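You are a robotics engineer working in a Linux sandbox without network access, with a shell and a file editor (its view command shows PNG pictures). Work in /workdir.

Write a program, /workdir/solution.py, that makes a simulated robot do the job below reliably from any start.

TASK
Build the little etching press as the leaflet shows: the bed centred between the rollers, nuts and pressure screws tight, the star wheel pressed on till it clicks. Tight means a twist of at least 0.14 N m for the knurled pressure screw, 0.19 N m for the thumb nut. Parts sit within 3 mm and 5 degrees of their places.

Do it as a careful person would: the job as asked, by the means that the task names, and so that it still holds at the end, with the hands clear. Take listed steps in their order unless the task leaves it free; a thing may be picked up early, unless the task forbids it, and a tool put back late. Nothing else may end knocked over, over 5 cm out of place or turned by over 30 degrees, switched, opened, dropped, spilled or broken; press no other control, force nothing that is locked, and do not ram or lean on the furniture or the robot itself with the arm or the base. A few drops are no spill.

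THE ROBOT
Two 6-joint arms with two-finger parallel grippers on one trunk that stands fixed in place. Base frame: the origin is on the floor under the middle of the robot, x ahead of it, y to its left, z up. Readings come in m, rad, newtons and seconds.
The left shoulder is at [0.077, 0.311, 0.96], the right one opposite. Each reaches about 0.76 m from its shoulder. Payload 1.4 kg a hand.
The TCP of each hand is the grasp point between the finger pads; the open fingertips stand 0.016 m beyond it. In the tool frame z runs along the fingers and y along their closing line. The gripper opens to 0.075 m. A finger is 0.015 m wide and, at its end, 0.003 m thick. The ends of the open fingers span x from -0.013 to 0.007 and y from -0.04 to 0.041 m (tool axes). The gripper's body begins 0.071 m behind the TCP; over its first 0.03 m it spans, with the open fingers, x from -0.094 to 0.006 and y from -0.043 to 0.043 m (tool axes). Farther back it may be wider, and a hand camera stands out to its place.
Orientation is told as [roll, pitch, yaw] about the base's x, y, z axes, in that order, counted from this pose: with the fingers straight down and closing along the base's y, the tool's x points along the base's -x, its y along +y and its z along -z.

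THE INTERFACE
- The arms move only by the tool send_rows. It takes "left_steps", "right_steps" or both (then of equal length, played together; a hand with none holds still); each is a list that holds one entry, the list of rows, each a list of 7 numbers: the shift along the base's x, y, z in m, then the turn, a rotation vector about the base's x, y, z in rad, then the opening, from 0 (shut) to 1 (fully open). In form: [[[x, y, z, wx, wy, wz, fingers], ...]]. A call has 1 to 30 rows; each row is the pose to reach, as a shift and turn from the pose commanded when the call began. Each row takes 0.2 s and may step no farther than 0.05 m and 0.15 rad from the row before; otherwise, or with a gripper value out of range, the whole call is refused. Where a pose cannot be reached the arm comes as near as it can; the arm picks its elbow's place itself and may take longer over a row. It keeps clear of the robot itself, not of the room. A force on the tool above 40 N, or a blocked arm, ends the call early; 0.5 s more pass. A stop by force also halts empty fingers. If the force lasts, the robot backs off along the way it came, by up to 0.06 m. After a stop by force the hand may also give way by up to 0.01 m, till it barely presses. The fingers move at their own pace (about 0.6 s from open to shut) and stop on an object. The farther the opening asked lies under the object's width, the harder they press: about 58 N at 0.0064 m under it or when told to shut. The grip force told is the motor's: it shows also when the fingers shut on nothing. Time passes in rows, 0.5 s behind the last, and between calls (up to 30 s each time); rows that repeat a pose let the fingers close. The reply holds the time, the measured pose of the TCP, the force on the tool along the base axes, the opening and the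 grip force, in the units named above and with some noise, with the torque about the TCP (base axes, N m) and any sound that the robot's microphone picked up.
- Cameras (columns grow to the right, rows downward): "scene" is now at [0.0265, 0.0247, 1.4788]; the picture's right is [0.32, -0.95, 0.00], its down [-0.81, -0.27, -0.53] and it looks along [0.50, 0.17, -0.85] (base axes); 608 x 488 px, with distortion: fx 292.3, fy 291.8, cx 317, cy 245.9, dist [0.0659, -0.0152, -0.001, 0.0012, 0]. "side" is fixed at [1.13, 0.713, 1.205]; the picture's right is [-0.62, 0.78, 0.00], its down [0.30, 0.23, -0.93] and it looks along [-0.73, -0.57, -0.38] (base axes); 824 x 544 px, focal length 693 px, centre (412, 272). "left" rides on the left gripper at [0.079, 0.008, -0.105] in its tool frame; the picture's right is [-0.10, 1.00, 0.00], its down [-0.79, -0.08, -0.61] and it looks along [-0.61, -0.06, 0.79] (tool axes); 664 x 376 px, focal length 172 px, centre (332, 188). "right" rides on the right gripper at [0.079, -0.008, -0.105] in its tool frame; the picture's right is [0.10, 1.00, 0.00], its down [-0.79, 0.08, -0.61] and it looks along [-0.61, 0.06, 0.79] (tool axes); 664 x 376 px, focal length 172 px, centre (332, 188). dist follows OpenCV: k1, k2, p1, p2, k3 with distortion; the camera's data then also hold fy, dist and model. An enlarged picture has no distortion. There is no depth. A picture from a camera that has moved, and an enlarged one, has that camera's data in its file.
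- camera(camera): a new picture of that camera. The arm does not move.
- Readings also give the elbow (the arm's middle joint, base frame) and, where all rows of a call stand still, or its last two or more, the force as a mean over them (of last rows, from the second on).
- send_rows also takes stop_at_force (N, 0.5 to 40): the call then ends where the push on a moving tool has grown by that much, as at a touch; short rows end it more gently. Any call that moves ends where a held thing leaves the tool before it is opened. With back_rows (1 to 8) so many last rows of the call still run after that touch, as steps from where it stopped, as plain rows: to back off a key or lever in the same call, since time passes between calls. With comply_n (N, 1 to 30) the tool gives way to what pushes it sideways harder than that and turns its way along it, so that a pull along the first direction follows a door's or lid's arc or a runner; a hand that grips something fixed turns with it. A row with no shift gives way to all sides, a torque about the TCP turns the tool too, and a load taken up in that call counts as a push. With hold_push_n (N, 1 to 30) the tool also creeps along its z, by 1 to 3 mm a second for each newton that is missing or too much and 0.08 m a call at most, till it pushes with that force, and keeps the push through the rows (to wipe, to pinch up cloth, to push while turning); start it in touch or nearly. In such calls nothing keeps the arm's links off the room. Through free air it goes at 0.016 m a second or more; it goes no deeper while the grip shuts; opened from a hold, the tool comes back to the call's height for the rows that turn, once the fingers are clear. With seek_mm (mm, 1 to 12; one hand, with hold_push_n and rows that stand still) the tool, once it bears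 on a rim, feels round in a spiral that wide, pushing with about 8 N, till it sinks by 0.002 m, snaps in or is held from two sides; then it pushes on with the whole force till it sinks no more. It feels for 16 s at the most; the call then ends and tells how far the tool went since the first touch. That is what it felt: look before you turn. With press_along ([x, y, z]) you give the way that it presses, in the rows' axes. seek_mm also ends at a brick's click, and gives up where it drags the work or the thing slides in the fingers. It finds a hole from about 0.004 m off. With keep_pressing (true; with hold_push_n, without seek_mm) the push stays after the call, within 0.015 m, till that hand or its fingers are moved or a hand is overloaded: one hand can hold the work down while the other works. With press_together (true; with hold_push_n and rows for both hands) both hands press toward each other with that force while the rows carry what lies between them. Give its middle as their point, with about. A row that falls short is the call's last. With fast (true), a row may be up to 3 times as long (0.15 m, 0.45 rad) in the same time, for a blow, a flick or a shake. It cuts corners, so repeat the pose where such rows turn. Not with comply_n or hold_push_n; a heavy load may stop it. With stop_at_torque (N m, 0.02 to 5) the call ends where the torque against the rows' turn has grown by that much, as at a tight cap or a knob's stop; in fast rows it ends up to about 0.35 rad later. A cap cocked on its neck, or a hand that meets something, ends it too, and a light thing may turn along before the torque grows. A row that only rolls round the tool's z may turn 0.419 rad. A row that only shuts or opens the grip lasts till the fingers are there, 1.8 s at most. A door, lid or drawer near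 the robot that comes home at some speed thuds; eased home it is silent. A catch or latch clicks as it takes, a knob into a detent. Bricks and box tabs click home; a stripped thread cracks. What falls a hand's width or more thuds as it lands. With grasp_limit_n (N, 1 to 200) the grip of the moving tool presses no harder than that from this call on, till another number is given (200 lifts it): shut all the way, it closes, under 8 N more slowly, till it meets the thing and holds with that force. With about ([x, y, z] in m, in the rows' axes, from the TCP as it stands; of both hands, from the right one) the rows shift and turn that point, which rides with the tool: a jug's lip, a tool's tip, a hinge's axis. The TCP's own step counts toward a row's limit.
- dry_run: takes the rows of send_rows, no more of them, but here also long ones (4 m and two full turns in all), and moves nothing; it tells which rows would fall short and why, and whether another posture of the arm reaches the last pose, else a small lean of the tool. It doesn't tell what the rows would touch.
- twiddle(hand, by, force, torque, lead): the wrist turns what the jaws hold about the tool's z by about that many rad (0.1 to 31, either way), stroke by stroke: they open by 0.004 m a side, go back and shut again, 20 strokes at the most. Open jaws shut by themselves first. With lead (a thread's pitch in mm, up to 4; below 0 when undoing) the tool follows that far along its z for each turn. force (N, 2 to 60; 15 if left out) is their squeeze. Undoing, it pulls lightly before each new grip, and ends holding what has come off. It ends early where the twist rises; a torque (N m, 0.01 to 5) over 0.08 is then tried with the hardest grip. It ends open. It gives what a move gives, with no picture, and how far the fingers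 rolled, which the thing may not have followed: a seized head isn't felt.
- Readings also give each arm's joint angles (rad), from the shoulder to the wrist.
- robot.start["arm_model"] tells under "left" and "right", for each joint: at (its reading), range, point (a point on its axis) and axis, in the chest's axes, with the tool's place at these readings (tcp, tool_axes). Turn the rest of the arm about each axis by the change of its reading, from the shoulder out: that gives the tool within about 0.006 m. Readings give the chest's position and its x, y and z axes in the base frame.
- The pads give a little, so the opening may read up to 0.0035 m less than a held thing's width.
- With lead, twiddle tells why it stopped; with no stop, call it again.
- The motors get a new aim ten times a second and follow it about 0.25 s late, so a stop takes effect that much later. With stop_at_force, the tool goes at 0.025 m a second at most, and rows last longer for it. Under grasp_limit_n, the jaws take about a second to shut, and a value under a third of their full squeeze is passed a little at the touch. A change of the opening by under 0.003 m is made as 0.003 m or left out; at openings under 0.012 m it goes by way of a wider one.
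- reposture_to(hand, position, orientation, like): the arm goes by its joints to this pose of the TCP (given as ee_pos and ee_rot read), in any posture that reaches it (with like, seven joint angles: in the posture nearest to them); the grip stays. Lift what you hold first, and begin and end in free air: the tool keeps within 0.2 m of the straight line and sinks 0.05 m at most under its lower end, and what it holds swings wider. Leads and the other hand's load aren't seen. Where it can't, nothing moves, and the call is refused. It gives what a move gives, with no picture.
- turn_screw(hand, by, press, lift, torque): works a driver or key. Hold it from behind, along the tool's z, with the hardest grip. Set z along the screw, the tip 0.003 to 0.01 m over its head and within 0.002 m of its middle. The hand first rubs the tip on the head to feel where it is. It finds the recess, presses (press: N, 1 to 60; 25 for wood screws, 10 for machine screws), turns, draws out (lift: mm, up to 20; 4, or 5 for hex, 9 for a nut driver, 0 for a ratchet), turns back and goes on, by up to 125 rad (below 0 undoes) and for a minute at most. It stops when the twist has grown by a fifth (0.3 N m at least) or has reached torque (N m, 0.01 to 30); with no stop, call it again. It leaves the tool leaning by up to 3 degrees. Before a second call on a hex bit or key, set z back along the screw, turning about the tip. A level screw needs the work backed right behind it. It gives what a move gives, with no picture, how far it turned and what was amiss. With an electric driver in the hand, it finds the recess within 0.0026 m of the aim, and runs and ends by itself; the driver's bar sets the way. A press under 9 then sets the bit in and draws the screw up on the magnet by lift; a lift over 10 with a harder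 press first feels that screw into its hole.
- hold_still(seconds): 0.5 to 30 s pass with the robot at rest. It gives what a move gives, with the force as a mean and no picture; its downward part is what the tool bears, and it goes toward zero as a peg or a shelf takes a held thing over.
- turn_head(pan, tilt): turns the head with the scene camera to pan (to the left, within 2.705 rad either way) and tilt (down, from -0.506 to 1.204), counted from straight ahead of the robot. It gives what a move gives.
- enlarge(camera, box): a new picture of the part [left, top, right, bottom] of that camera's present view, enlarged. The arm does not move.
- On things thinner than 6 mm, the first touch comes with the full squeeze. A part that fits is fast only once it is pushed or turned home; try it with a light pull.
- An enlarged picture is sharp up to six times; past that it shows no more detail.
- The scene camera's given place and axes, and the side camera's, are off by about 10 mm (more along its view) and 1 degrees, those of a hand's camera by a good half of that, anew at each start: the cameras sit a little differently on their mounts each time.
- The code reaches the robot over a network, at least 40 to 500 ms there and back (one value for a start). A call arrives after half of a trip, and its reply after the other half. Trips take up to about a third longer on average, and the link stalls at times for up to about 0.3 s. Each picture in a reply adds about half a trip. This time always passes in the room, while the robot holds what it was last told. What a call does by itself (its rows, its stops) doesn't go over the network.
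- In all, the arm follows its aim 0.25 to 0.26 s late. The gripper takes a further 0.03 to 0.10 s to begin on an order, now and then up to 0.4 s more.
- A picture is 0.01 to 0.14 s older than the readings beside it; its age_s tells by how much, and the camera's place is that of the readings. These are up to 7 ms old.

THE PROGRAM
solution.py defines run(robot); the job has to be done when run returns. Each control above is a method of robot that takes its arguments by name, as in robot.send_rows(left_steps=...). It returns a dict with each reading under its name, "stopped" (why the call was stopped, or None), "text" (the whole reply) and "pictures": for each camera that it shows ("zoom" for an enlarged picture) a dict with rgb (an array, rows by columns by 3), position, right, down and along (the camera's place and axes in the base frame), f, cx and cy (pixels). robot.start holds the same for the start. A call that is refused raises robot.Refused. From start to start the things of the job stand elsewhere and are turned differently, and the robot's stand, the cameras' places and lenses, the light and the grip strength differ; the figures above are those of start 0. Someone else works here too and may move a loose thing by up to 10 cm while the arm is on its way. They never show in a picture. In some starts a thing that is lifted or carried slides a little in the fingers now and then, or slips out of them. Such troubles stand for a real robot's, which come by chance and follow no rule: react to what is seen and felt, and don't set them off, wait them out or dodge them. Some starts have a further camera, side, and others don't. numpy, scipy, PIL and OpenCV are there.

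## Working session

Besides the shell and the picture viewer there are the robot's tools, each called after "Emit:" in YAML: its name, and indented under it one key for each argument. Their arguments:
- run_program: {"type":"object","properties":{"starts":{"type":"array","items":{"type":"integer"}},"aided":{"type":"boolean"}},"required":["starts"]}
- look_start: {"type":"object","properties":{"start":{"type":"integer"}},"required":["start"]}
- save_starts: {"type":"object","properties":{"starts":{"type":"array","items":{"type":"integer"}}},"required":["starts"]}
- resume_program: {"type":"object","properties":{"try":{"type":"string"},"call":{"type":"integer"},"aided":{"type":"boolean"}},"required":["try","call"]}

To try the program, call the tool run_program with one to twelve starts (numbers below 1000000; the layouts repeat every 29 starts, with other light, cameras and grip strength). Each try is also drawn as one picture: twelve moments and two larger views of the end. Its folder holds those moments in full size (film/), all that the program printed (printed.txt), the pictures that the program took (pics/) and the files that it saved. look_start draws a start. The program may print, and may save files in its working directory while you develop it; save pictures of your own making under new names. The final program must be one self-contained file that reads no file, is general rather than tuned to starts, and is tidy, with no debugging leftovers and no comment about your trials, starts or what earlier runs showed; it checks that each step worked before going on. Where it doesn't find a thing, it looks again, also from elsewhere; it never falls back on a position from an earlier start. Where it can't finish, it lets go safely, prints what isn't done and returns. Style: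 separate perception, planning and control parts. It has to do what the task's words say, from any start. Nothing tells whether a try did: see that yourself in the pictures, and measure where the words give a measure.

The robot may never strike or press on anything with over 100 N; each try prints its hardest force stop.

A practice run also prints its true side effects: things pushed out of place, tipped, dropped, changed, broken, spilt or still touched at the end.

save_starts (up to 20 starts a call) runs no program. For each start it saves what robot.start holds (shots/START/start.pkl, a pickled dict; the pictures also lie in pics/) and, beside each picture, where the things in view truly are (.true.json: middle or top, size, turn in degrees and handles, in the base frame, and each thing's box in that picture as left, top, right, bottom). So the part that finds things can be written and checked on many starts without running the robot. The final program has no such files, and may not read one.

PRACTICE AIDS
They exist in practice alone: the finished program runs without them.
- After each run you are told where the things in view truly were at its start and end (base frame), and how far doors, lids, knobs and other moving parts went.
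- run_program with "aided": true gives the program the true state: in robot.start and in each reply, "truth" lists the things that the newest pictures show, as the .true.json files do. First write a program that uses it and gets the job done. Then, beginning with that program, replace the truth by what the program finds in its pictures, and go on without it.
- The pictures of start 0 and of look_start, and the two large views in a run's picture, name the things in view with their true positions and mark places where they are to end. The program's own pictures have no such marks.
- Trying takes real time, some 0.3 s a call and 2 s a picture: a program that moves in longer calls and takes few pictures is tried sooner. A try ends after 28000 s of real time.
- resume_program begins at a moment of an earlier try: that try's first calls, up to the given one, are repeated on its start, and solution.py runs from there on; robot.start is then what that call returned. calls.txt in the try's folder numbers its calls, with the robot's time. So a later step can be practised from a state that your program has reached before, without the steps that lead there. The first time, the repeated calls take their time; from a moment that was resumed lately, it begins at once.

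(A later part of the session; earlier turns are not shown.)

```bash
cd /workdir; ls; ls src dev; wc -l src/*.py
```

```text
dev
pics
runs
shots
solution.py
src
start0
dev:
__pycache__
core.py
f1.py
f2.py
h1.py
h2.py
h3.py
harness.py
kin0.py
kin_data.pkl
layouts.py
lib0.py
m1.py
m10.py
m11.py
m12.py
m2.py
m3.py
m4.py
m5.py
m6.py
m7.py
m8.py
m9.py
mont.py
ov.py
p1.py
p2.py
p3.py
p4.py
p5.py
pfit.py
plot.py
q1.py
q2.py
resume.txt
shapes_p.py
show.py
v

src:
_head.py
a_geometry.py
b_mesh.py
c_parts.py
d_edges.py
e_calibration.py
f_bench.py
g_eyes.py
h_room.py
i_plans.py
k_arm.py
l_worker.py
    8 src/_head.py
  212 src/a_geometry.py
  101 src/b_mesh.py
  165 src/c_parts.py
  174 src/d_edges.py
   75 src/e_calibration.py
  113 src/f_bench.py
  218 src/g_eyes.py
  139 src/h_room.py
  191 src/i_plans.py
  131 src/k_arm.py
  202 src/l_worker.py
 1729 total
```

```bash
cd /workdir; cat solution.py; cat runs/022_start17/log.txt | tail -80
```

```text
import sys; sys.path.insert(0,'/workdir/dev')
from harness import *
def truth(w,robot,arm,seat,tag):
    at=w.bench.stand@seat.at;shot=w.eyes.shot_of(arm,seat.kind,moved(at,.004*EZ),.012)
    T=[t for t in (robot.truth or []) if seat.kind.name in t['name'] and t['centre'][2]>.85]
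    log('TRUTH',tag,[(t['centre'],t['yaw'],t['tilt']) for t in T],'F',arm.force,'M',arm.moment,'w',arm.width,arm.reply[arm.hand+'_grasp_force'])
    return shot
def run(robot):
    robot=wrap_robot(robot)
    w,todo,turn,stand=resumed();b=w.bench;seat=LEAFLET[5][3];arm=w.arms['right']
    thing=arm.held;arm.held=None;thing.carried=False;thing.fitted=True;thing.at=moved(seat.at,.0065*EZ)
    at=stand@thing.at
    k=Stroke(b,arm.chain,thing,at,.0065,NUT.grasps);log('stroke',k.begin/DEG,k.end/DEG,math.acos(-k.grasp[2,2])/DEG)
    tools=lambda ys:pose(rot_z(ys),at[:3,3])@k.grasp
    arm.straight(tools(k.end),.01)
    n=int((k.begin-k.end)/.13)+2
    for i in range(14):
        arm.follow(arm.chain.joints(tools(np.linspace(k.end,k.begin,n)[1:])))
        e=(apply(arm.tool,PINCH)-apply(tools(k.begin),PINCH))*1000
        shot=w.eyes.shot_of(arm,NUT,at,.008)
        seen=w.eyes.closely(shot,NUT.mesh,at,variances([.001,.001,.002],[.01,.01,.001]),shot.screen(b,NUT,at,[thing]),.006)
        if seen is not None: at=flat_pose(*seen[:3,3],0)
        log('back err',e,'nut',(apply(inverse(stand@seat.at),at[:3,3])*1000).round(1))
        arm.follow([arm.q]*2,0.,free=False,hold=0,grasp_limit_n=15)
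        for part in np.array_split(np.linspace(k.begin,k.end,n)[1:],2):
            Q=arm.chain.joints(tools(part));arm.follow(Q,free=False)
            log('  lag',(arm.q-Q[-1])*1000,'pinch',(apply(arm.tool,PINCH)-apply(tools(part[-1]),PINCH))*1000,'M',arm.moment)
        truth(w,robot,arm,seat,i)
        arm.follow([arm.q]*2,.038,free=False,hold=0)
        snapshot((w,todo,turn,stand,at),i)
[ 436  580.8   73] TRUTH 0 [([0.533, -0.073, 0.915], 153.0, 0)] F [0.8, 2.4, 1.0] M [0.05, 0.0, -0.01] w 0.000 4.400
[ 437  582.1   75] SNAPSHOT 0 call 437
[ 439  586.7   80] close 2 right thumb nut 0.71 n338 f991 [2.9, -1.1, -2.0, -4.8, 2.7, 0.1]
[ 439  586.7   80] back err [7.79, 2.54, 10.1] nut [-1.5, 0.6, 6.2]
[ 441  591.9   86]   lag [-0.33, -17.43, -1.13, -24.44, -4.7, -12.77] pinch [5.18, 2.8, 12.99] M [0.0, 0.0, 0.05]
[ 442  594.5   90]   lag [-0.83, -2.39, -22.24, -40.06, -3.08, -9.34] pinch [10.15, 7.39, 8.67] M [0.04, 0.0, 0.01]
[ 443  594.5   91] TRUTH 1 [([0.533, -0.073, 0.915], 167.0, 0)] F [0.0, -0.3, 0.4] M [0.04, 0.0, 0.01] w 0.000 6.800
[ 444  595.8   93] SNAPSHOT 1 call 444
[ 446  600.7   99] close 3 right thumb nut 0.76 n343 f1022 [-1.0, 0.5, -0.7, -3.9, 7.9, 0.0]
[ 446  600.7   99] back err [2.47, 1.64, 5.93] nut [-2.6, 0.9, 5.5]
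[ 448  605.1  105]   lag [-0.88, 4.5, 4.96, -25.07, 1.43, -17.77] pinch [3.82, 0.26, -0.59] M [-0.09, 0.01, 0.06]
[ 449  607.8  110]   lag [-8.07, 0.41, 0.18, -14.41, -3.12, -27.98] pinch [3.41, -2.45, -0.08] M [-0.11, 0.14, 0.05]
[ 450  607.8  111] TRUTH 2 [([0.533, -0.073, 0.915], 49.0, 0)] F [0.4, -1.6, -0.4] M [-0.11, 0.14, 0.05] w 0.025 15.500
[ 451  609.0  112] SNAPSHOT 2 call 451
[ 453  613.7  117] close 4 right thumb nut 0.73 n341 f1013 [-0.2, -0.3, 0.0, -3.6, 5.0, 0.0]
[ 453  613.7  117] back err [5.24, 2.37, 7.38] nut [-2.7, 0.6, 5.6]
[ 455  618.1  124]   lag [-3.68, -1.04, 3.41, -26.67, -5.77, -17.27] pinch [4.81, 0.53, 3.06] M [-0.06, 0.0, 0.05]
[ 456  620.8  129]   lag [-7.65, -0.4, -8.57, -5.64, 0.92, -19.69] pinch [3.54, -2.75, 2.85] M [-0.05, 0.11, 0.02]
[ 457  620.8  129] TRUTH 3 [([0.533, -0.073, 0.915], -87.0, 0)] F [-0.9, -3.0, 0.4] M [-0.05, 0.11, 0.02] w 0.025 9.400
[ 458  622.1  131] SNAPSHOT 3 call 458
[ 460  627.2  135] close 5 right thumb nut 0.78 n344 f1034 [2.6, 0.7, 0.2, -1.0, 4.8, 0.1]
[ 460  627.2  135] back err [2.97, 0.06, 5.58] nut [-0.3, 1.6, 5.8]
[ 462  631.4  141]   lag [-0.16, -5.1, -2.7, -1.21, -0.98, -24.06] pinch [1.44, -0.36, 3.84] M [-0.15, 0.0, 0.04]
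[ 463  634.1  146]   lag [-4.01, 4.68, -25.1, 22.18, -4.57, -29.83] pinch [-1.15, -2.85, 3.5] M [-0.11, 0.11, 0.04]
[ 464  634.1  147] TRUTH 4 [([0.533, -0.073, 0.914], 151.0, 0)] F [-1.7, -1.9, -0.9] M [-0.11, 0.11, 0.04] w 0.024 14.900
[ 465  635.3  148] SNAPSHOT 4 call 465
[ 467  640.0  154] close 6 right thumb nut 0.71 n339 f999 [-2.2, 0.2, 0.9, -0.5, 4.8, 0.0]
[ 467  640.0  154] back err [3.41, 3.89, 7.84] nut [-2.5, 1.5, 6.7]
[ 469  644.5  161]   lag [-2.47, 1.63, 5.21, -32.36, -2.27, -29.98] pinch [5.52, 0.3, 1.84] M [-0.15, -0.05, 0.05]
[ 470  647.2  165]   lag [-10.95, 4.33, -8.65, -3.25, 1.15, -34.3] pinch [3.27, -5.29, 0.43] M [-0.09, 0.14, 0.03]
[ 471  647.2  166] TRUTH 5 [([0.533, -0.073, 0.914], 30.0, 0)] F [0.4, -1.0, -0.2] M [-0.09, 0.14, 0.03] w 0.024 15.500
[ 472  648.4  167] SNAPSHOT 5 call 472
[ 474  653.2  172] close 7 right thumb nut 0.76 n343 f1034 [0.4, -0.3, -2.3, -1.1, 4.5, 0.1]
[ 474  653.2  172] back err [4.55, -0.33, 2.89] nut [-2.0, 1.2, 4.4]
[ 476  657.6  179]   lag [-0.26, -10.98, 19.02, -33.21, 1.49, -24.13] pinch [2.41, -0.41, 3.1] M [-0.15, -0.04, 0.05]
[ 477  660.2  184]   lag [-4.63, 5.96, -14.51, 8.18, 0.45, -25.81] pinch [0.69, -2.85, 0.82] M [-0.06, 0.15, 0.06]
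[ 478  660.2  185] TRUTH 6 [([0.533, -0.073, 0.913], -89.0, 0)] F [-1.5, -2.5, -0.9] M [-0.06, 0.15, 0.06] w 0.024 15.900
[ 479  661.4  186] SNAPSHOT 6 call 479
[ 481  666.3  192] close 8 right thumb nut 0.79 n344 f1034 [0.3, 0.3, 0.7, 0.5, 5.7, 0.0]
[ 481  666.3  192] back err [1.31, -0.25, 2.89] nut [-1.8, 1.5, 5.1]
[ 483  670.4  198]   lag [-2.93, -0.01, 7.9, -20.92, -4.11, -25.85] pinch [2.74, -0.85, -0.04] M [-0.15, 0.01, 0.04]
[ 484  673.2  203]   lag [-5.92, 8.45, -21.72, 8.59, -2.68, -22.6] pinch [1.67, -2.34, 1.25] M [-0.05, 0.19, 0.04]
[ 485  673.2  204] TRUTH 7 [([0.533, -0.073, 0.913], 150.0, 0)] F [-0.9, -1.8, 0.6] M [-0.05, 0.19, 0.04] w 0.024 16.600
[ 486  674.5  205] SNAPSHOT 7 call 486
[ 488  679.2  211] close 9 right thumb nut 0.80 n349 f1034 [0.0, -0.3, -1.5, 0.5, 5.7, 0.0]
[ 488  679.2  211] back err [1.24, 1.03, 0.98] nut [-1.7, 1.2, 3.7]
[ 490  683.9  218]   lag [-1.35, 4.26, -0.92, -21.01, -0.37, -19.47] pinch [4.53, 0.61, 1.21] M [-0.13, -0.03, 0.05]
[ 491  686.6  224]   lag [-7.37, -12.26, 21.46, -26.4, 4.66, -30.96] pinch [3.33, -3.57, 1.46] M [-0.13, 0.17, 0.03]
[ 492  686.6  225] TRUTH 8 [([0.533, -0.073, 0.913], 31.0, 0)] F [0.3, -1.9, 0.4] M [-0.13, 0.17, 0.03] w 0.025 17.000
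[ 493  687.8  226] SNAPSHOT 8 call 493
[ 495  692.5  231] close 10 right thumb nut 0.74 n346 f1034 [-0.4, -0.5, 1.6, -1.2, 4.8, 0.0]
[ 495  692.5  231] back err [2.09, 0.05, 3.46] nut [-2.1, 0.7, 5.2]
[ 497  697.0  239]   lag [-0.43, 7.47, 10.22, -28.53, 0.5, -21.26] pinch [2.93, 0.06, -3.66] M [-0.16, -0.03, 0.06]
[ 498  699.6  245]   lag [-7.89, 25.61, -36.02, 21.6, -11.53, -24.64] pinch [0.41, -2.87, -4.57] M [-0.1, 0.17, 0.06]
[ 499  699.6  246] TRUTH 9 [([0.533, -0.073, 0.912], -90.0, 0)] F [-0.2, -2.0, -0.6] M [-0.1, 0.17, 0.06] w 0.025 15.900
[ 500  700.9  248] SNAPSHOT 9 call 500
[ 502  705.8  253] close 11 right thumb nut 0.80 n345 f1034 [0.7, 0.9, -0.7, 0.4, 3.0, 0.0]
[ 502  705.8  253] back err [0.74, 0.11, 2.02] nut [-1.5, 1.6, 4.5]
[ 504  710.1  259]   lag [-2.97, -3.24, 8.66, -20.83, -3.63, -17.83] pinch [2.56, -0.65, 1.31] M [-0.06, 0.01, 0.04]
[ 505  712.7  264]   lag [-6.14, 4.51, -6.01, 5.34, 2.7, -23.16] pinch [0.65, -4.26, -0.51] M [-0.02, 0.08, 0.02]
[ 506  712.7  265] TRUTH 10 [([0.533, -0.073, 0.912], 138.0, 0)] F [-0.5, -1.4, -0.3] M [-0.02, 0.08, 0.02] w 0.025 9.500
[ 507  714.0  266] SNAPSHOT 10 call 507
[ 509  718.8  272] close 12 right thumb nut 0.76 n342 f1034 [-0.7, -0.1, 0.5, 0.5, 0.6, 0.0]
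[ 509  718.8  272] back err [2.19, -0.68, 1.69] nut [-2.2, 1.4, 5.0]
[ 511  723.1  278]   lag [-1.94, 3.7, 10.16, -20.38, -1.26, -18.14] pinch [1.78, -0.93, -2.89] M [-0.04, -0.01, 0.05]
[ 512  725.9  283]   lag [-5.07, 1.14, 2.81, -9.02, -6.72, -17.55] pinch [1.35, -1.2, -1.66] M [0.04, 0.1, 0.04]
[ 513  725.9  284] TRUTH 11 [([0.533, -0.073, 0.912], 3.0, 0)] F [-1.3, -2.5, -0.3] M [0.04, 0.1, 0.04] w 0.025 9.600
[ 514  727.1  285] SNAPSHOT 11 call 514
[ 516  731.8  290] close 13 right thumb nut 0.74 n351 f1035 [1.2, -0.4, -1.8, -1.8, 6.2, 0.1]
[ 516  731.8  290] back err [2.19, 1.1, 2.6] nut [-1.0, 1.1, 3.2]
[ 518  736.5  297]   lag [0.57, -0.87, 17.27, -39.36, 2.27, -21.49] pinch [3.38, 0.54, -0.51] M [-0.13, -0.02, 0.05]
[ 519  739.1  304]   lag [-6.78, -1.55, 8.44, -11.99, 3.03, -25.74] pinch [2.09, -3.73, -0.91] M [-0.12, 0.14, 0.06]
[ 520  739.1  305] TRUTH 12 [([0.533, -0.073, 0.911], -120.0, 0)] F [0.4, -0.6, -0.5] M [-0.12, 0.14, 0.06] w 0.025 16.500
[ 521  740.4  306] SNAPSHOT 12 call 521
[ 523  745.0  312] close 14 right thumb nut 0.79 n346 f1034 [-0.2, 0.2, -0.4, -0.7, 5.5, 0.0]
[ 523  745.0  312] back err [0.99, 0.94, 3.62] nut [-1.2, 1.3, 2.8]
[ 525  749.5  321]   lag [-1.36, 6.27, 9.62, -23.69, -2.01, -22.06] pinch [2.26, -0.39, -3.53] M [-0.09, 0.04, 0.1]
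[ 526  752.2  328]   lag [-4.91, 0.5, 8.76, -9.95, -6.03, -26.34] pinch [0.42, -2.01, -2.89] M [-0.1, 0.09, 0.02]
[ 527  752.2  329] TRUTH 13 [([0.533, -0.073, 0.911], 116.0, 0)] F [-0.8, -1.3, 0.5] M [-0.1, 0.09, 0.02] w 0.025 14.800
[ 528  753.4  331] SNAPSHOT 13 call 528
```

```bash
cd /workdir; cat src/_head.py src/a_geometry.py src/b_mesh.py src/c_parts.py
```

```text
"""Builds the little etching press: rollers, bed, bearing blocks, bridges, nuts, screws, star wheel."""
import itertools
import math

import cv2
import numpy as np
from scipy.optimize import least_squares
from scipy.spatial.transform import Rotation
# ======================================================================================
# Geometry: rigid transforms and the kinematics of the arms
# ======================================================================================
HANDS = ("left", "right")
EX, EY, EZ = np.eye(3)
FINGERS_DOWN = np.diag([-1.0, 1.0, -1.0])
DEG = math.pi / 180


def unit(v):
    return np.asarray(v, float) / (np.linalg.norm(v) + 1e-12)


def norm(v):
    return float(np.linalg.norm(v))


def wrap(angle, period=2 * math.pi):
    return (angle + period / 2) % period - period / 2


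def rot(vector):
    return cv2.Rodrigues(np.array(vector, float))[0]


def rotvec(matrix):
    return Rotation.from_matrix(matrix[:3, :3]).as_rotvec()


def axis_turn(axis, angle):
    """Rotation about the axis 0, 1 or 2; like most of what follows it also takes arrays."""
    angle = np.asarray(angle, float)
    i, j = (axis + 1) % 3, (axis + 2) % 3
    m = np.zeros(angle.shape + (3, 3))
    m[..., axis, axis] = 1
    m[..., i, i] = m[..., j, j] = np.cos(angle)
    m[..., j, i] = np.sin(angle)
    m[..., i, j] = -m[..., j, i]
    return m


def rot_x(angle):
    return axis_turn(0, angle)


def rot_y(angle):
    return axis_turn(1, angle)


def rot_z(angle):
    return axis_turn(2, angle)


def pose(rotation=np.eye(3), position=(0, 0, 0)):
    m = np.zeros(np.broadcast_shapes(np.shape(rotation)[:-2], np.shape(position)[:-1]) + (4, 4))
    m[..., :3, :3], m[..., :3, 3], m[..., 3, 3] = rotation, position, 1
    return m


def shift(x=0.0, y=0.0, z=0.0):
    return pose(position=(x, y, z))


def moved(m, vector):
    return pose(m[..., :3, :3], m[..., :3, 3] + vector)


def flat_pose(x, y, z, yaw):
    return pose(rot_z(yaw), (x, y, z))


def yaw_of(m):
    return np.arctan2(m[..., 1, 0], m[..., 0, 0])


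def inverse(m):
    back = np.swapaxes(m[..., :3, :3], -1, -2)
    return pose(back, -(back @ m[..., :3, 3:])[..., 0])


def apply(m, points):
    if m.ndim > 2:
        return points @ np.swapaxes(m[..., :3, :3], -1, -2) + m[..., None, :3, 3]
    return np.asarray(points, float) @ m[:3, :3].T + m[:3, 3]


def twist_pose(x):
    """The pose made of a shift x[:3] and a rotation vector x[3:]."""
    return pose(rot(x[3:6]), x[:3])


def pose_twist(m):
    return np.r_[m[:3, 3], rotvec(m)]


def adjoint(m):
    """Carries twists from the frame m into the frame that m is given in."""
    r = m[:3, :3]
    return np.block([[r, np.cross(m[:3, 3], r.T).T], [np.zeros((3, 3)), r]])


def between(a, b, shares):
    """Poses on the straight way from a to b."""
    turn = rotvec(b[:3, :3] @ a[:3, :3].T)
    return np.array([pose(rot(s * turn) @ a[:3, :3], a[:3, 3] + s * (b[:3, 3] - a[:3, 3])) for s in shares])


def apart(a, b):
    """The distance and the angle between poses."""
    cosine = ((a[..., :3, :3] * b[..., :3, :3]).sum((-1, -2)) - 1) / 2
    return np.linalg.norm(a[..., :3, 3] - b[..., :3, 3], axis=-1), np.arccos(np.clip(cosine, -1, 1))


def turned_about(m, point, vector):
    r = rot(vector)
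    return pose(r @ m[:3, :3], point + r @ (m[:3, 3] - point))


def angle_between(a, b):
    return math.acos(float(np.clip(unit(a) @ unit(b), -1, 1)))


def turn_onto(a, b):
    """The shortest rotation vector that takes the direction a to b."""
    return unit(np.cross(a, b)) * angle_between(a, b)


JOINT_LOW = np.array([-2.58, -1.536, 0.36, -1.536, 0.035, -2.059])
JOINT_HIGH = np.array([3.02, 2.059, 3.054, 1.536, 3.107, 2.059])
UPPER_ARM, FOREARM, WRIST_DROP = 0.264, (0.245, 0.06), 0.074
TOOL_OFFSET, TOOL_LENGTH = 0.044, 0.1663
STRAIGHT_ELBOW = math.atan2(FOREARM[1], FOREARM[0])


def side_of(hand):
    return 1 if hand == "left" else -1


def shoulder_of(hand):
    return np.array([0.06, 0.3 * side_of(hand), 0.96])


def link_poses(hand, q):
    """Frames of the six joints, from the shoulder out, and of the tool."""
    s, h, q = side_of(hand), math.pi / 2, np.moveaxis(q, -1, 0)
    steps = (pose(rot_z(-s * q[0]), shoulder_of(hand)), pose(rot_y(q[1]), (0.02, 0, 0)),
             pose(rot_y(q[2] - h), (0, 0, UPPER_ARM)), pose(rot_y(q[3] - h), (FOREARM[0], 0, FOREARM[1])),
             pose(rot_x(s * (q[4] - h)), (0, 0, -WRIST_DROP)), pose(rot_z(s * q[5])),
             pose(FINGERS_DOWN, (-TOOL_OFFSET, 0, -TOOL_LENGTH)))
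    return list(itertools.accumulate(steps, np.matmul))


def tool_pose(hand, q):
    return link_poses(hand, q)[-1]


def joint_angles(hand, m):
    """Inverse kinematics with the elbow up. Beyond the arm's length the elbow's angle is under straight."""
    s = side_of(hand)
    wrist = m[..., :3, 3] - TOOL_OFFSET * m[..., :3, 0] - TOOL_LENGTH * m[..., :3, 2] - shoulder_of(hand)
    bearing = np.arctan2(wrist[..., 1], wrist[..., 0])
    local = rot_z(-bearing) @ m[..., :3, :3] @ FINGERS_DOWN
    pitch = np.arctan2(local[..., 0, 2], local[..., 2, 2])
    lean = -np.arcsin(np.clip(local[..., 1, 2], -1, 1))
    roll = yaw_of(rot_x(-lean) @ rot_y(-pitch) @ local)
    r = np.hypot(wrist[..., 0], wrist[..., 1]) - 0.02 + WRIST_DROP * np.sin(pitch)
    z = wrist[..., 2] + WRIST_DROP * np.cos(pitch)
    fore = math.hypot(*FOREARM)
    cosine = (r * r + z * z - UPPER_ARM ** 2 - fore ** 2) / (2 * UPPER_ARM * fore)
    bend = np.arccos(np.clip(cosine, -1, 1)) - np.maximum(cosine - 1, 0)
    q2 = np.arctan2(r, z) - np.arctan2(fore * np.sin(bend), UPPER_ARM + fore * np.cos(bend))
    q3 = bend + STRAIGHT_ELBOW
    return np.stack([-s * bearing, q2, q3, wrap(pitch - q2 - q3 + math.pi), s * lean + math.pi / 2, s * roll], -1)


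def joint_margin(q):
    """How far, in rad, the joints are from their limits and the elbow from nearly straight."""
    return np.minimum(q - JOINT_LOW, JOINT_HIGH - q).min(-1)


class Chain:
    """An arm as it truly is: its joints stand off their readings, and its foot off its place."""

    def __init__(self, hand, offsets=np.zeros(6), foot=np.zeros(6)):
        self.hand, self.offsets, self.shoulder = hand, offsets, shoulder_of(hand)
        self.base = shift(*self.shoulder) @ twist_pose(foot) @ shift(*-self.shoulder)

    def links(self, q):
        return [self.base @ m for m in link_poses(self.hand, q + self.offsets)]

    def tool(self, q):
        return self.base @ tool_pose(self.hand, q + self.offsets)

    def joints(self, tool):
        return joint_angles(self.hand, inverse(self.base) @ tool) - self.offsets

    def margin(self, q):
        return np.minimum(joint_margin(q), q[..., 2] + self.offsets[2] - JOINT_LOW[2])

    def bearing(self, point):
        return math.atan2(point[1] - self.shoulder[1], point[0] - self.shoulder[0])

    def jacobian(self, q, point):
        """How a point, given in the tool's frame, shifts and how the tool turns with each joint."""
        s, links = side_of(self.hand), self.links(q)
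        axes = np.array([link[:3, :3] @ axis for link, axis in zip(links, (-s * EZ, EY, EY, EY, s * EX, s * EZ))])
        levers = apply(links[-1], point) - [link[:3, 3] for link in links[:6]]
        return np.c_[np.cross(axes, levers), axes].T


def read_pose(reply, hand):
    return pose(Rotation.from_euler("xyz", reply[hand + "_ee_rot"]).as_matrix() @ FINGERS_DOWN, reply[hand + "_ee_pos"])
# ======================================================================================
# Perception: solid shapes as meshes
# ======================================================================================
class Mesh:
    """Triangles, to tell what hides what, and edges with the normals of their two faces."""
    FIELDS = ("corners", "normals", "signs", "ends", "sides", "sharp")

    def __init__(self, *arrays):
        self.corners, self.normals, self.signs, self.ends, self.sides, self.sharp = arrays

    def at(self, m):
        r = m[:3, :3].T
        return Mesh(apply(m, self.corners), self.normals @ r, self.signs, apply(m, self.ends),
                    self.sides @ r, self.sharp)

    def without_edges(self):
        return Mesh(self.corners, self.normals, self.signs, self.ends[:0], self.sides[:0], self.sharp[:0])


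def join(*meshes):
    return Mesh(*(np.concatenate([getattr(m, f) for m in meshes]) for f in Mesh.FIELDS))


def loft(rings, hole=False, crease=35):
    """The solid (or hole) through counter-clockwise rings of points, listed from the bottom up."""
    rings = np.asarray(rings, float)
    after = np.roll(rings, -1, axis=1)
    a, b, c, d = rings[:-1], after[:-1], after[1:], rings[1:]
    walls = np.cross(c - a, d - b)
    walls /= np.linalg.norm(walls, axis=2, keepdims=True) + 1e-15
    if hole:
        walls = -walls
    count = rings.shape[1]
    corners = [np.stack([a, b, c], 2).reshape(-1, 3, 3), np.stack([a, c, d], 2).reshape(-1, 3, 3)]
    normals = [walls.reshape(-1, 3)] * 2
    signs = [np.ones(2 * len(normals[0]))]
    caps = []
    for k, way in ((0, -1), (-1, 1)):
        centre = np.tile(rings[k].mean(0), (count, 1))
        fan = np.cross(rings[k] - centre, after[k] - centre)
        up = unit(fan.sum(0))
        caps.append(np.tile(way * up, (1, count, 1)))
        corners.append(np.stack([centre, rings[k], after[k]], 1))
        normals.append(caps[-1][0])
        signs.append(np.sign(fan @ up) * (-1 if hole else 1))
    faces = np.concatenate([caps[0], walls, caps[1]])
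    ends = np.concatenate([np.stack([rings, after], 2), np.stack([a, d], 2)]).reshape(-1, 2, 3)
    sides = np.concatenate([np.stack([faces[:-1], faces[1:]], 2),
                            np.stack([np.roll(walls, 1, axis=1), walls], 2)]).reshape(-1, 2, 3)
    sharp = (sides[:, 0] * sides[:, 1]).sum(1) < math.cos(crease * DEG)
    return Mesh(np.concatenate(corners), np.concatenate(normals), np.concatenate(signs), ends, sides, sharp)


def inset(outline, by):
    outline = np.asarray(outline, float)
    along = np.roll(outline, -1, axis=0) - outline
    inward = np.c_[-along[:, 1], along[:, 0]] / np.linalg.norm(along, axis=1, keepdims=True)
    before = np.roll(inward, 1, axis=0)
    return outline + by * (inward + before) / (1 + (inward * before).sum(1, keepdims=True))


def prism(outline, low, high, bevel=0.0, hole=False):
    """A counter-clockwise outline drawn out along z, with bevelled rims. Sizes are in mm."""
    by = -bevel if hole else bevel
    layers = [(by, low), (0, low + bevel), (0, high - bevel), (by, high)] if bevel else [(0, low), (0, high)]
    return loft([np.c_[inset(outline, i), np.full(len(outline), z)] / 1000 for i, z in layers], hole)


def arc(x, y, radius, first, last, steps):
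    angles = np.linspace(first, last, steps + 1) * DEG
    return [(x + radius * math.cos(a), y + radius * math.sin(a)) for a in angles]


def rectangle(half_x, half_y, radius=0.0, steps=3):
    signs = ((1, 1), (-1, 1), (-1, -1), (1, -1))
    if not radius:
        return [(i * half_x, j * half_y) for i, j in signs]
    return [p for k, (i, j) in enumerate(signs)
            for p in arc(i * (half_x - radius), j * (half_y - radius), radius, 90 * k, 90 * k + 90, steps)]


def lathe(profile, sides=24, hole=False):
    """The (radius, z) profile turned about z. Sizes are in mm."""
    angles = np.arange(sides) * 2 * math.pi / sides
    grow = 2 / (1 + math.cos(math.pi / sides))
    return loft([np.c_[grow * r * np.cos(angles), grow * r * np.sin(angles), np.full(sides, z)] / 1000
                 for r, z in profile], hole)


def ball(radius):
    return lathe([(radius * math.cos(a), radius * math.sin(a)) for a in np.linspace(-80, 80, 8) * DEG], 14)


def mm(x=0.0, y=0.0, z=0.0):
    return shift(x / 1000, y / 1000, z / 1000)


Z_TO_Y = pose(rot_x(-math.pi / 2))
Z_TO_X = pose(rot_y(math.pi / 2))
UPRIGHT = pose(rot_x(math.pi / 2))
HALF_TURN = pose(rot_z(math.pi))
# ======================================================================================
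# The kit and the gripper: shapes for seeing, solids for planning. Sizes are in mm.
# ======================================================================================
def stand_mesh():
    side = [(80, 14.5), (80, 23.5), (66, 33.6), (57.2, 51), (54, 79), (54, 149.7), (9.4, 149.7), (6.4, 146.7)]
    side += arc(0, 71.3, 6.4, 0, -60, 2)
    plate = prism(side + [(0, 64.9)] + [(-x, z) for x, z in side[::-1]], -7, 7, 0.9)
    window = prism(arc(30, 117.4, 11.1, 0, 180, 5) + arc(30, 71.5, 11.1, 180, 360, 5), -7, 7, 0.9, hole=True)
    stud = lathe([(2.9, 149.7), (2.9, 169), (1.9, 170)], 12)
    post = lathe([(4.8, 14.5), (4.8, 82.4)], 12)
    half = join(join(plate, window, window.at(mm(-60))).at(mm(0, 59) @ UPRIGHT), stud.at(mm(44, 59)),
                stud.at(mm(-44, 59)), prism(rectangle(6, 46.2, 1.5, 1), 82.4, 88.9).at(mm(84)),
                post.at(mm(84, 34)), post.at(mm(84, -34)))
    return join(half, half.at(HALF_TURN), prism(rectangle(112, 66, 6.7), 2.5, 14.5, 1.1))


def roller_mesh(end):
    return lathe([(5, -end), (5.8, 0.8 - end), (5.8, -50.1), (7.8, -50.1), (7.8, -45), (18, -45), (18, 45), (7.8, 45),
                  (7.8, 50.1), (5.8, 50.1), (5.8, 65.2), (5, 66)], 28).at(Z_TO_Y)


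def bed_mesh():
    handle = prism(rectangle(5, 25, 1.5, 1), 5, 21.7, 1).at(mm(104))
    return join(prism(rectangle(110, 50.5, 3), 0, 5), handle, handle.at(HALF_TURN))


def block_mesh():
    side = [(4.6, 0), (5.9, 2), (5.9, 26), (4.6, 28)]
    web = prism(side + [(-x, z) for x, z in side[::-1]], -7.5, 7.5).at(UPRIGHT)
    flange = prism(rectangle(13, 2), 3, 25, 0.8).at(mm(0, 9.5))
    return join(web, flange, flange.at(HALF_TURN))


def bridge_mesh():
    hole = lathe([(3.45, 0), (3.45, 11)], 14, hole=True)
    return join(prism(rectangle(55, 11, 4), 0, 11), hole.at(mm(44)), hole.at(mm(-44)),
                lathe([(9.5, 11), (9.5, 15.7)], 20), lathe([(4.3, 11), (4.3, 15.7)], 16, hole=True))


def nut_mesh():
    return join(lathe([(7.6, 0), (7.6, 5), (13.1, 5), (13.1, 15)], 28), lathe([(3.07, 0), (3.07, 15)], 14, hole=True))


def screw_mesh():
    return lathe([(3, 0), (3.9, 1), (3.9, 17.5), (7.8, 17.5), (7.8, 20.5), (3.9, 20.5), (3.9, 38.7), (14.7, 38.7),
                  (14.7, 51)], 28)


def wheel_mesh():
    spoke = join(lathe([(3.5, 12), (3.5, 50.5)], 10).at(Z_TO_X), ball(7.75).at(mm(54.5))).at(mm(0, 0, 7.5))
    return join(lathe([(13, 0.5), (13, 25), (11, 27)], 24), *(spoke.at(m) for m in turns(4)))


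def cradle_mesh():
    top = [(70, 14), (50, 14), (38, 2), (26, 14)]
    rail = prism([(70, 0)] + top + [(-x, z) for x, z in top[::-1]] + [(-70, 0)], -5, 5).at(mm(0, 36) @ UPRIGHT)
    return join(rail, rail.at(HALF_TURN), prism(rectangle(10, 31), 0, 6))


def fingers_mesh(width):
    stations = ((-61.5, -90.4, 21.6), (-52.6, -88.4, 20.7), (-46.6, -70.9, 18.9), (-38.6, -52.4, 16),
                (-28.6, -44.2, 12.4), (-18.6, -35.8, 8.7), (-8.6, -27.3, 5.9), (1.4, -18.8, 4.9),
                (11.9, -6.1, 3.6), (13.4, -3.7, 2.6))
    halves = []
    for way in (1, -1):
        rings = []
        for z, back, thickness in stations:
            front, inner = 5.6 + 0.0143 * (13.4 - z), 500 * width - 0.2 + 0.05 * (13.4 - z)
            ring = [(front, inner + thickness), (back, inner + thickness), (back, inner), (front, inner)]
            rings.append([(x / 1000, way * y / 1000, z / 1000) for x, y in ring[::way]])
        halves.append(loft(rings))
    both = join(*halves)
    low = both.ends[:, :, 2].min(1) > -0.055
    return Mesh(both.corners, both.normals, both.signs, both.ends[low], both.sides[low], both.sharp[low] & False)


def gripper_screen(width):
    return join(fingers_mesh(width), prism(rectangle(50, 45), -140, -62).at(mm(-44))).without_edges()


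def turns(count, axis=2):
    return pose(axis_turn(axis, np.arange(count) * 2 * math.pi / count))


def box(x, y, z, radius=0.0, frame=np.eye(4)):
    """A solid from the ranges of its core along x, y, z, grown by radius across z."""
    spans = np.array([x, y, z], float) / 1000
    return frame @ shift(*spans.mean(1)), np.ptp(spans, axis=1) / 2, radius / 1000


def rod(radius, low, high, frame=np.eye(4)):
    return box((0, 0), (0, 0), (low, high), radius, frame)


def both_ways(*solids):
    return [(m @ frame, half, radius) for frame, half, radius in solids for m in turns(2)]


PINCH, NAIL = np.array([0.001, 0.0, 0.007]), np.array([0.004, 0.0, 0.0145])


def pinches(points, yaws, tilts, by=PINCH):
    """Tool poses that bring a place between the fingertips to the points (mm) at the angles given (degrees)."""
    yaw, tilt = (a.ravel() * DEG for a in np.meshgrid(yaws, tilts, indexing="ij"))
    axes = rot_z(yaw) @ rot_y(-tilt) @ FINGERS_DOWN
    return np.concatenate([pose(axes, np.array(point) / 1000 - axes @ by) for point in points])


class Kind:
    """What is known of a sort of part.

    patch: the colour, the least and the most area (mm2) and the height (mm) of the patch that gives it away.
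    alike: the turns that leave it the same. axis: the one that it is round about.
    grasps: the tool poses that hold it, at the opening width. rest: its origin's height as it is laid out."""

    def __init__(self, name, count, mesh, solids, patch=None, alike=turns(2), axis=None, grasps=None, width=0, rest=0):
        self.name, self.count, self.mesh, self.solids, self.patch = name, count, mesh, solids, patch
        self.alike, self.axis, self.grasps, self.width, self.rest = alike, axis, grasps, width / 1000, rest / 1000
        corners = mesh.corners.reshape(-1, 3)
        self.bounds = np.array(list(itertools.product(*zip(corners.min(0), corners.max(0)))))
        self.middle = self.bounds.mean(0)
        self.radius = float(np.linalg.norm(corners - self.middle, axis=1).max())

    def nearest(self, at, near):
        """The pose that looks the same as at and is turned least from near."""
        if self.axis is None or self is WHEEL:
            return at
        spin = rotvec(at[:3, :3].T @ near[:3, :3])[self.axis]
        return at @ pose(axis_turn(self.axis, spin))


TILTS = np.arange(-10, 51, 5)
ROLLER_GRASPS = pinches([(0, y, 3) for y in range(-16, 17, 4)], (90, -90), np.arange(15, 41, 5))
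STAND = Kind("stand", 1, stand_mesh(), both_ways(
    box((-54, 54), (52, 66), (0, 150)), box((-80, 80), (52, 66), (0, 34)), box((78, 90), (-46, 46), (0, 89)),
    rod(3, 150, 170, mm(44, 59)), rod(3, 150, 170, mm(-44, 59))) + [box((-112, 112), (-66, 66), (0, 15))],
    ("green", 9000, 50000, 50))
DRIVE_ROLLER = Kind("long drive roller", 1, roller_mesh(90.3), [rod(18, -45, 45, Z_TO_Y), rod(6, -90, 66, Z_TO_Y)],
                    ("steel", 500, 3500, 8), turns(48, 1), 1, ROLLER_GRASPS, 36, 25)
PRESSURE_ROLLER = Kind("short pressure roller", 1, roller_mesh(66),
                       [rod(18, -45, 45, Z_TO_Y), rod(6, -66, 66, Z_TO_Y)], ("steel", 500, 3500, 8),
                       np.concatenate([turns(48, 1), HALF_TURN @ turns(48, 1)]), 1, ROLLER_GRASPS, 36, 25)
BED = Kind("bed", 1, bed_mesh(),
           [box((-110, 110), (-50, 50), (0, 5))] + both_ways(box((99, 109), (-25, 25), (0, 22))),
           ("brown", 7000, 30000, 5), grasps=pinches([(-104, 0, 19)], (90, -90), TILTS), width=10)
BLOCK = Kind("bearing block", 2, block_mesh(), [box((-13, 13), (-11.5, 11.5), (0, 28))], ("brass", 120, 1600, 14),
             grasps=pinches([(0, 0, 24.5)], (0,), TILTS), width=23)
BRIDGE = Kind("bridge", 2, bridge_mesh(), [box((-51, 51), (-7, 7), (0, 11), 4), rod(9.5, 0, 16)],
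              ("red", 500, 4000, 9), grasps=pinches([(x, 0, 11.5) for x in (0, -22, -44)], (0,), TILTS), width=22)
NUT = Kind("thumb nut", 4, nut_mesh(), [rod(13, 5, 15), rod(7.6, 0, 5)], ("brass", 120, 1600, 10), turns(36), 2,
           pinches([(0, 0, 12)], (0,), TILTS), 26)
SCREW = Kind("pressure screw", 2, screw_mesh(), [rod(14.7, 39, 51), rod(4, 0, 39), rod(8, 17, 21)],
             ("black", 300, 1400, 45), turns(36), 2, pinches([(0, 0, 45)], (0,), TILTS), 29, 2)
WHEEL = Kind("star wheel", 1, wheel_mesh(), [rod(13, 0, 27)] + both_ways(
    rod(3.5, 0, 50, mm(0, 0, 7.5) @ Z_TO_X), rod(3.5, 0, 50, mm(0, 0, 7.5) @ Z_TO_Y),
    rod(7.7, 0, 15.5, mm(54.5)), rod(7.7, 0, 15.5, mm(0, 54.5))), ("green", 250, 1400, 16), turns(36), 2,
    pinches([(0, 0, 24)], (0,), TILTS), 26)
HOLDER = Kind("screw holder", 1, prism(rectangle(52, 22, 3.5, 2), 0, 19.5), [box((-52, 52), (-22, 22), (0, 20))])
CRADLE = Kind("roller cradle", 1, cradle_mesh(),
              both_ways(box((-70, 70), (31, 41), (0, 14))) + [box((-10, 10), (-31, 31), (0, 6))])
MAKESHIFT_GRASPS = {
    BLOCK: (pinches([(0, 0, 20)], range(0, 180, 15), range(0, 56, 5)), 0.048),
    BRIDGE: (np.concatenate([pinches([(0, 0, 12)], range(0, 180, 15), range(0, 56, 5), NAIL),
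                             pinches([(-48, 0, 3)], range(-24, 25, 8), range(30, 51, 5), NAIL)]), 0.04)}
PARTS = (DRIVE_ROLLER, PRESSURE_ROLLER, BED, BLOCK, BRIDGE, NUT, SCREW, WHEEL)
```

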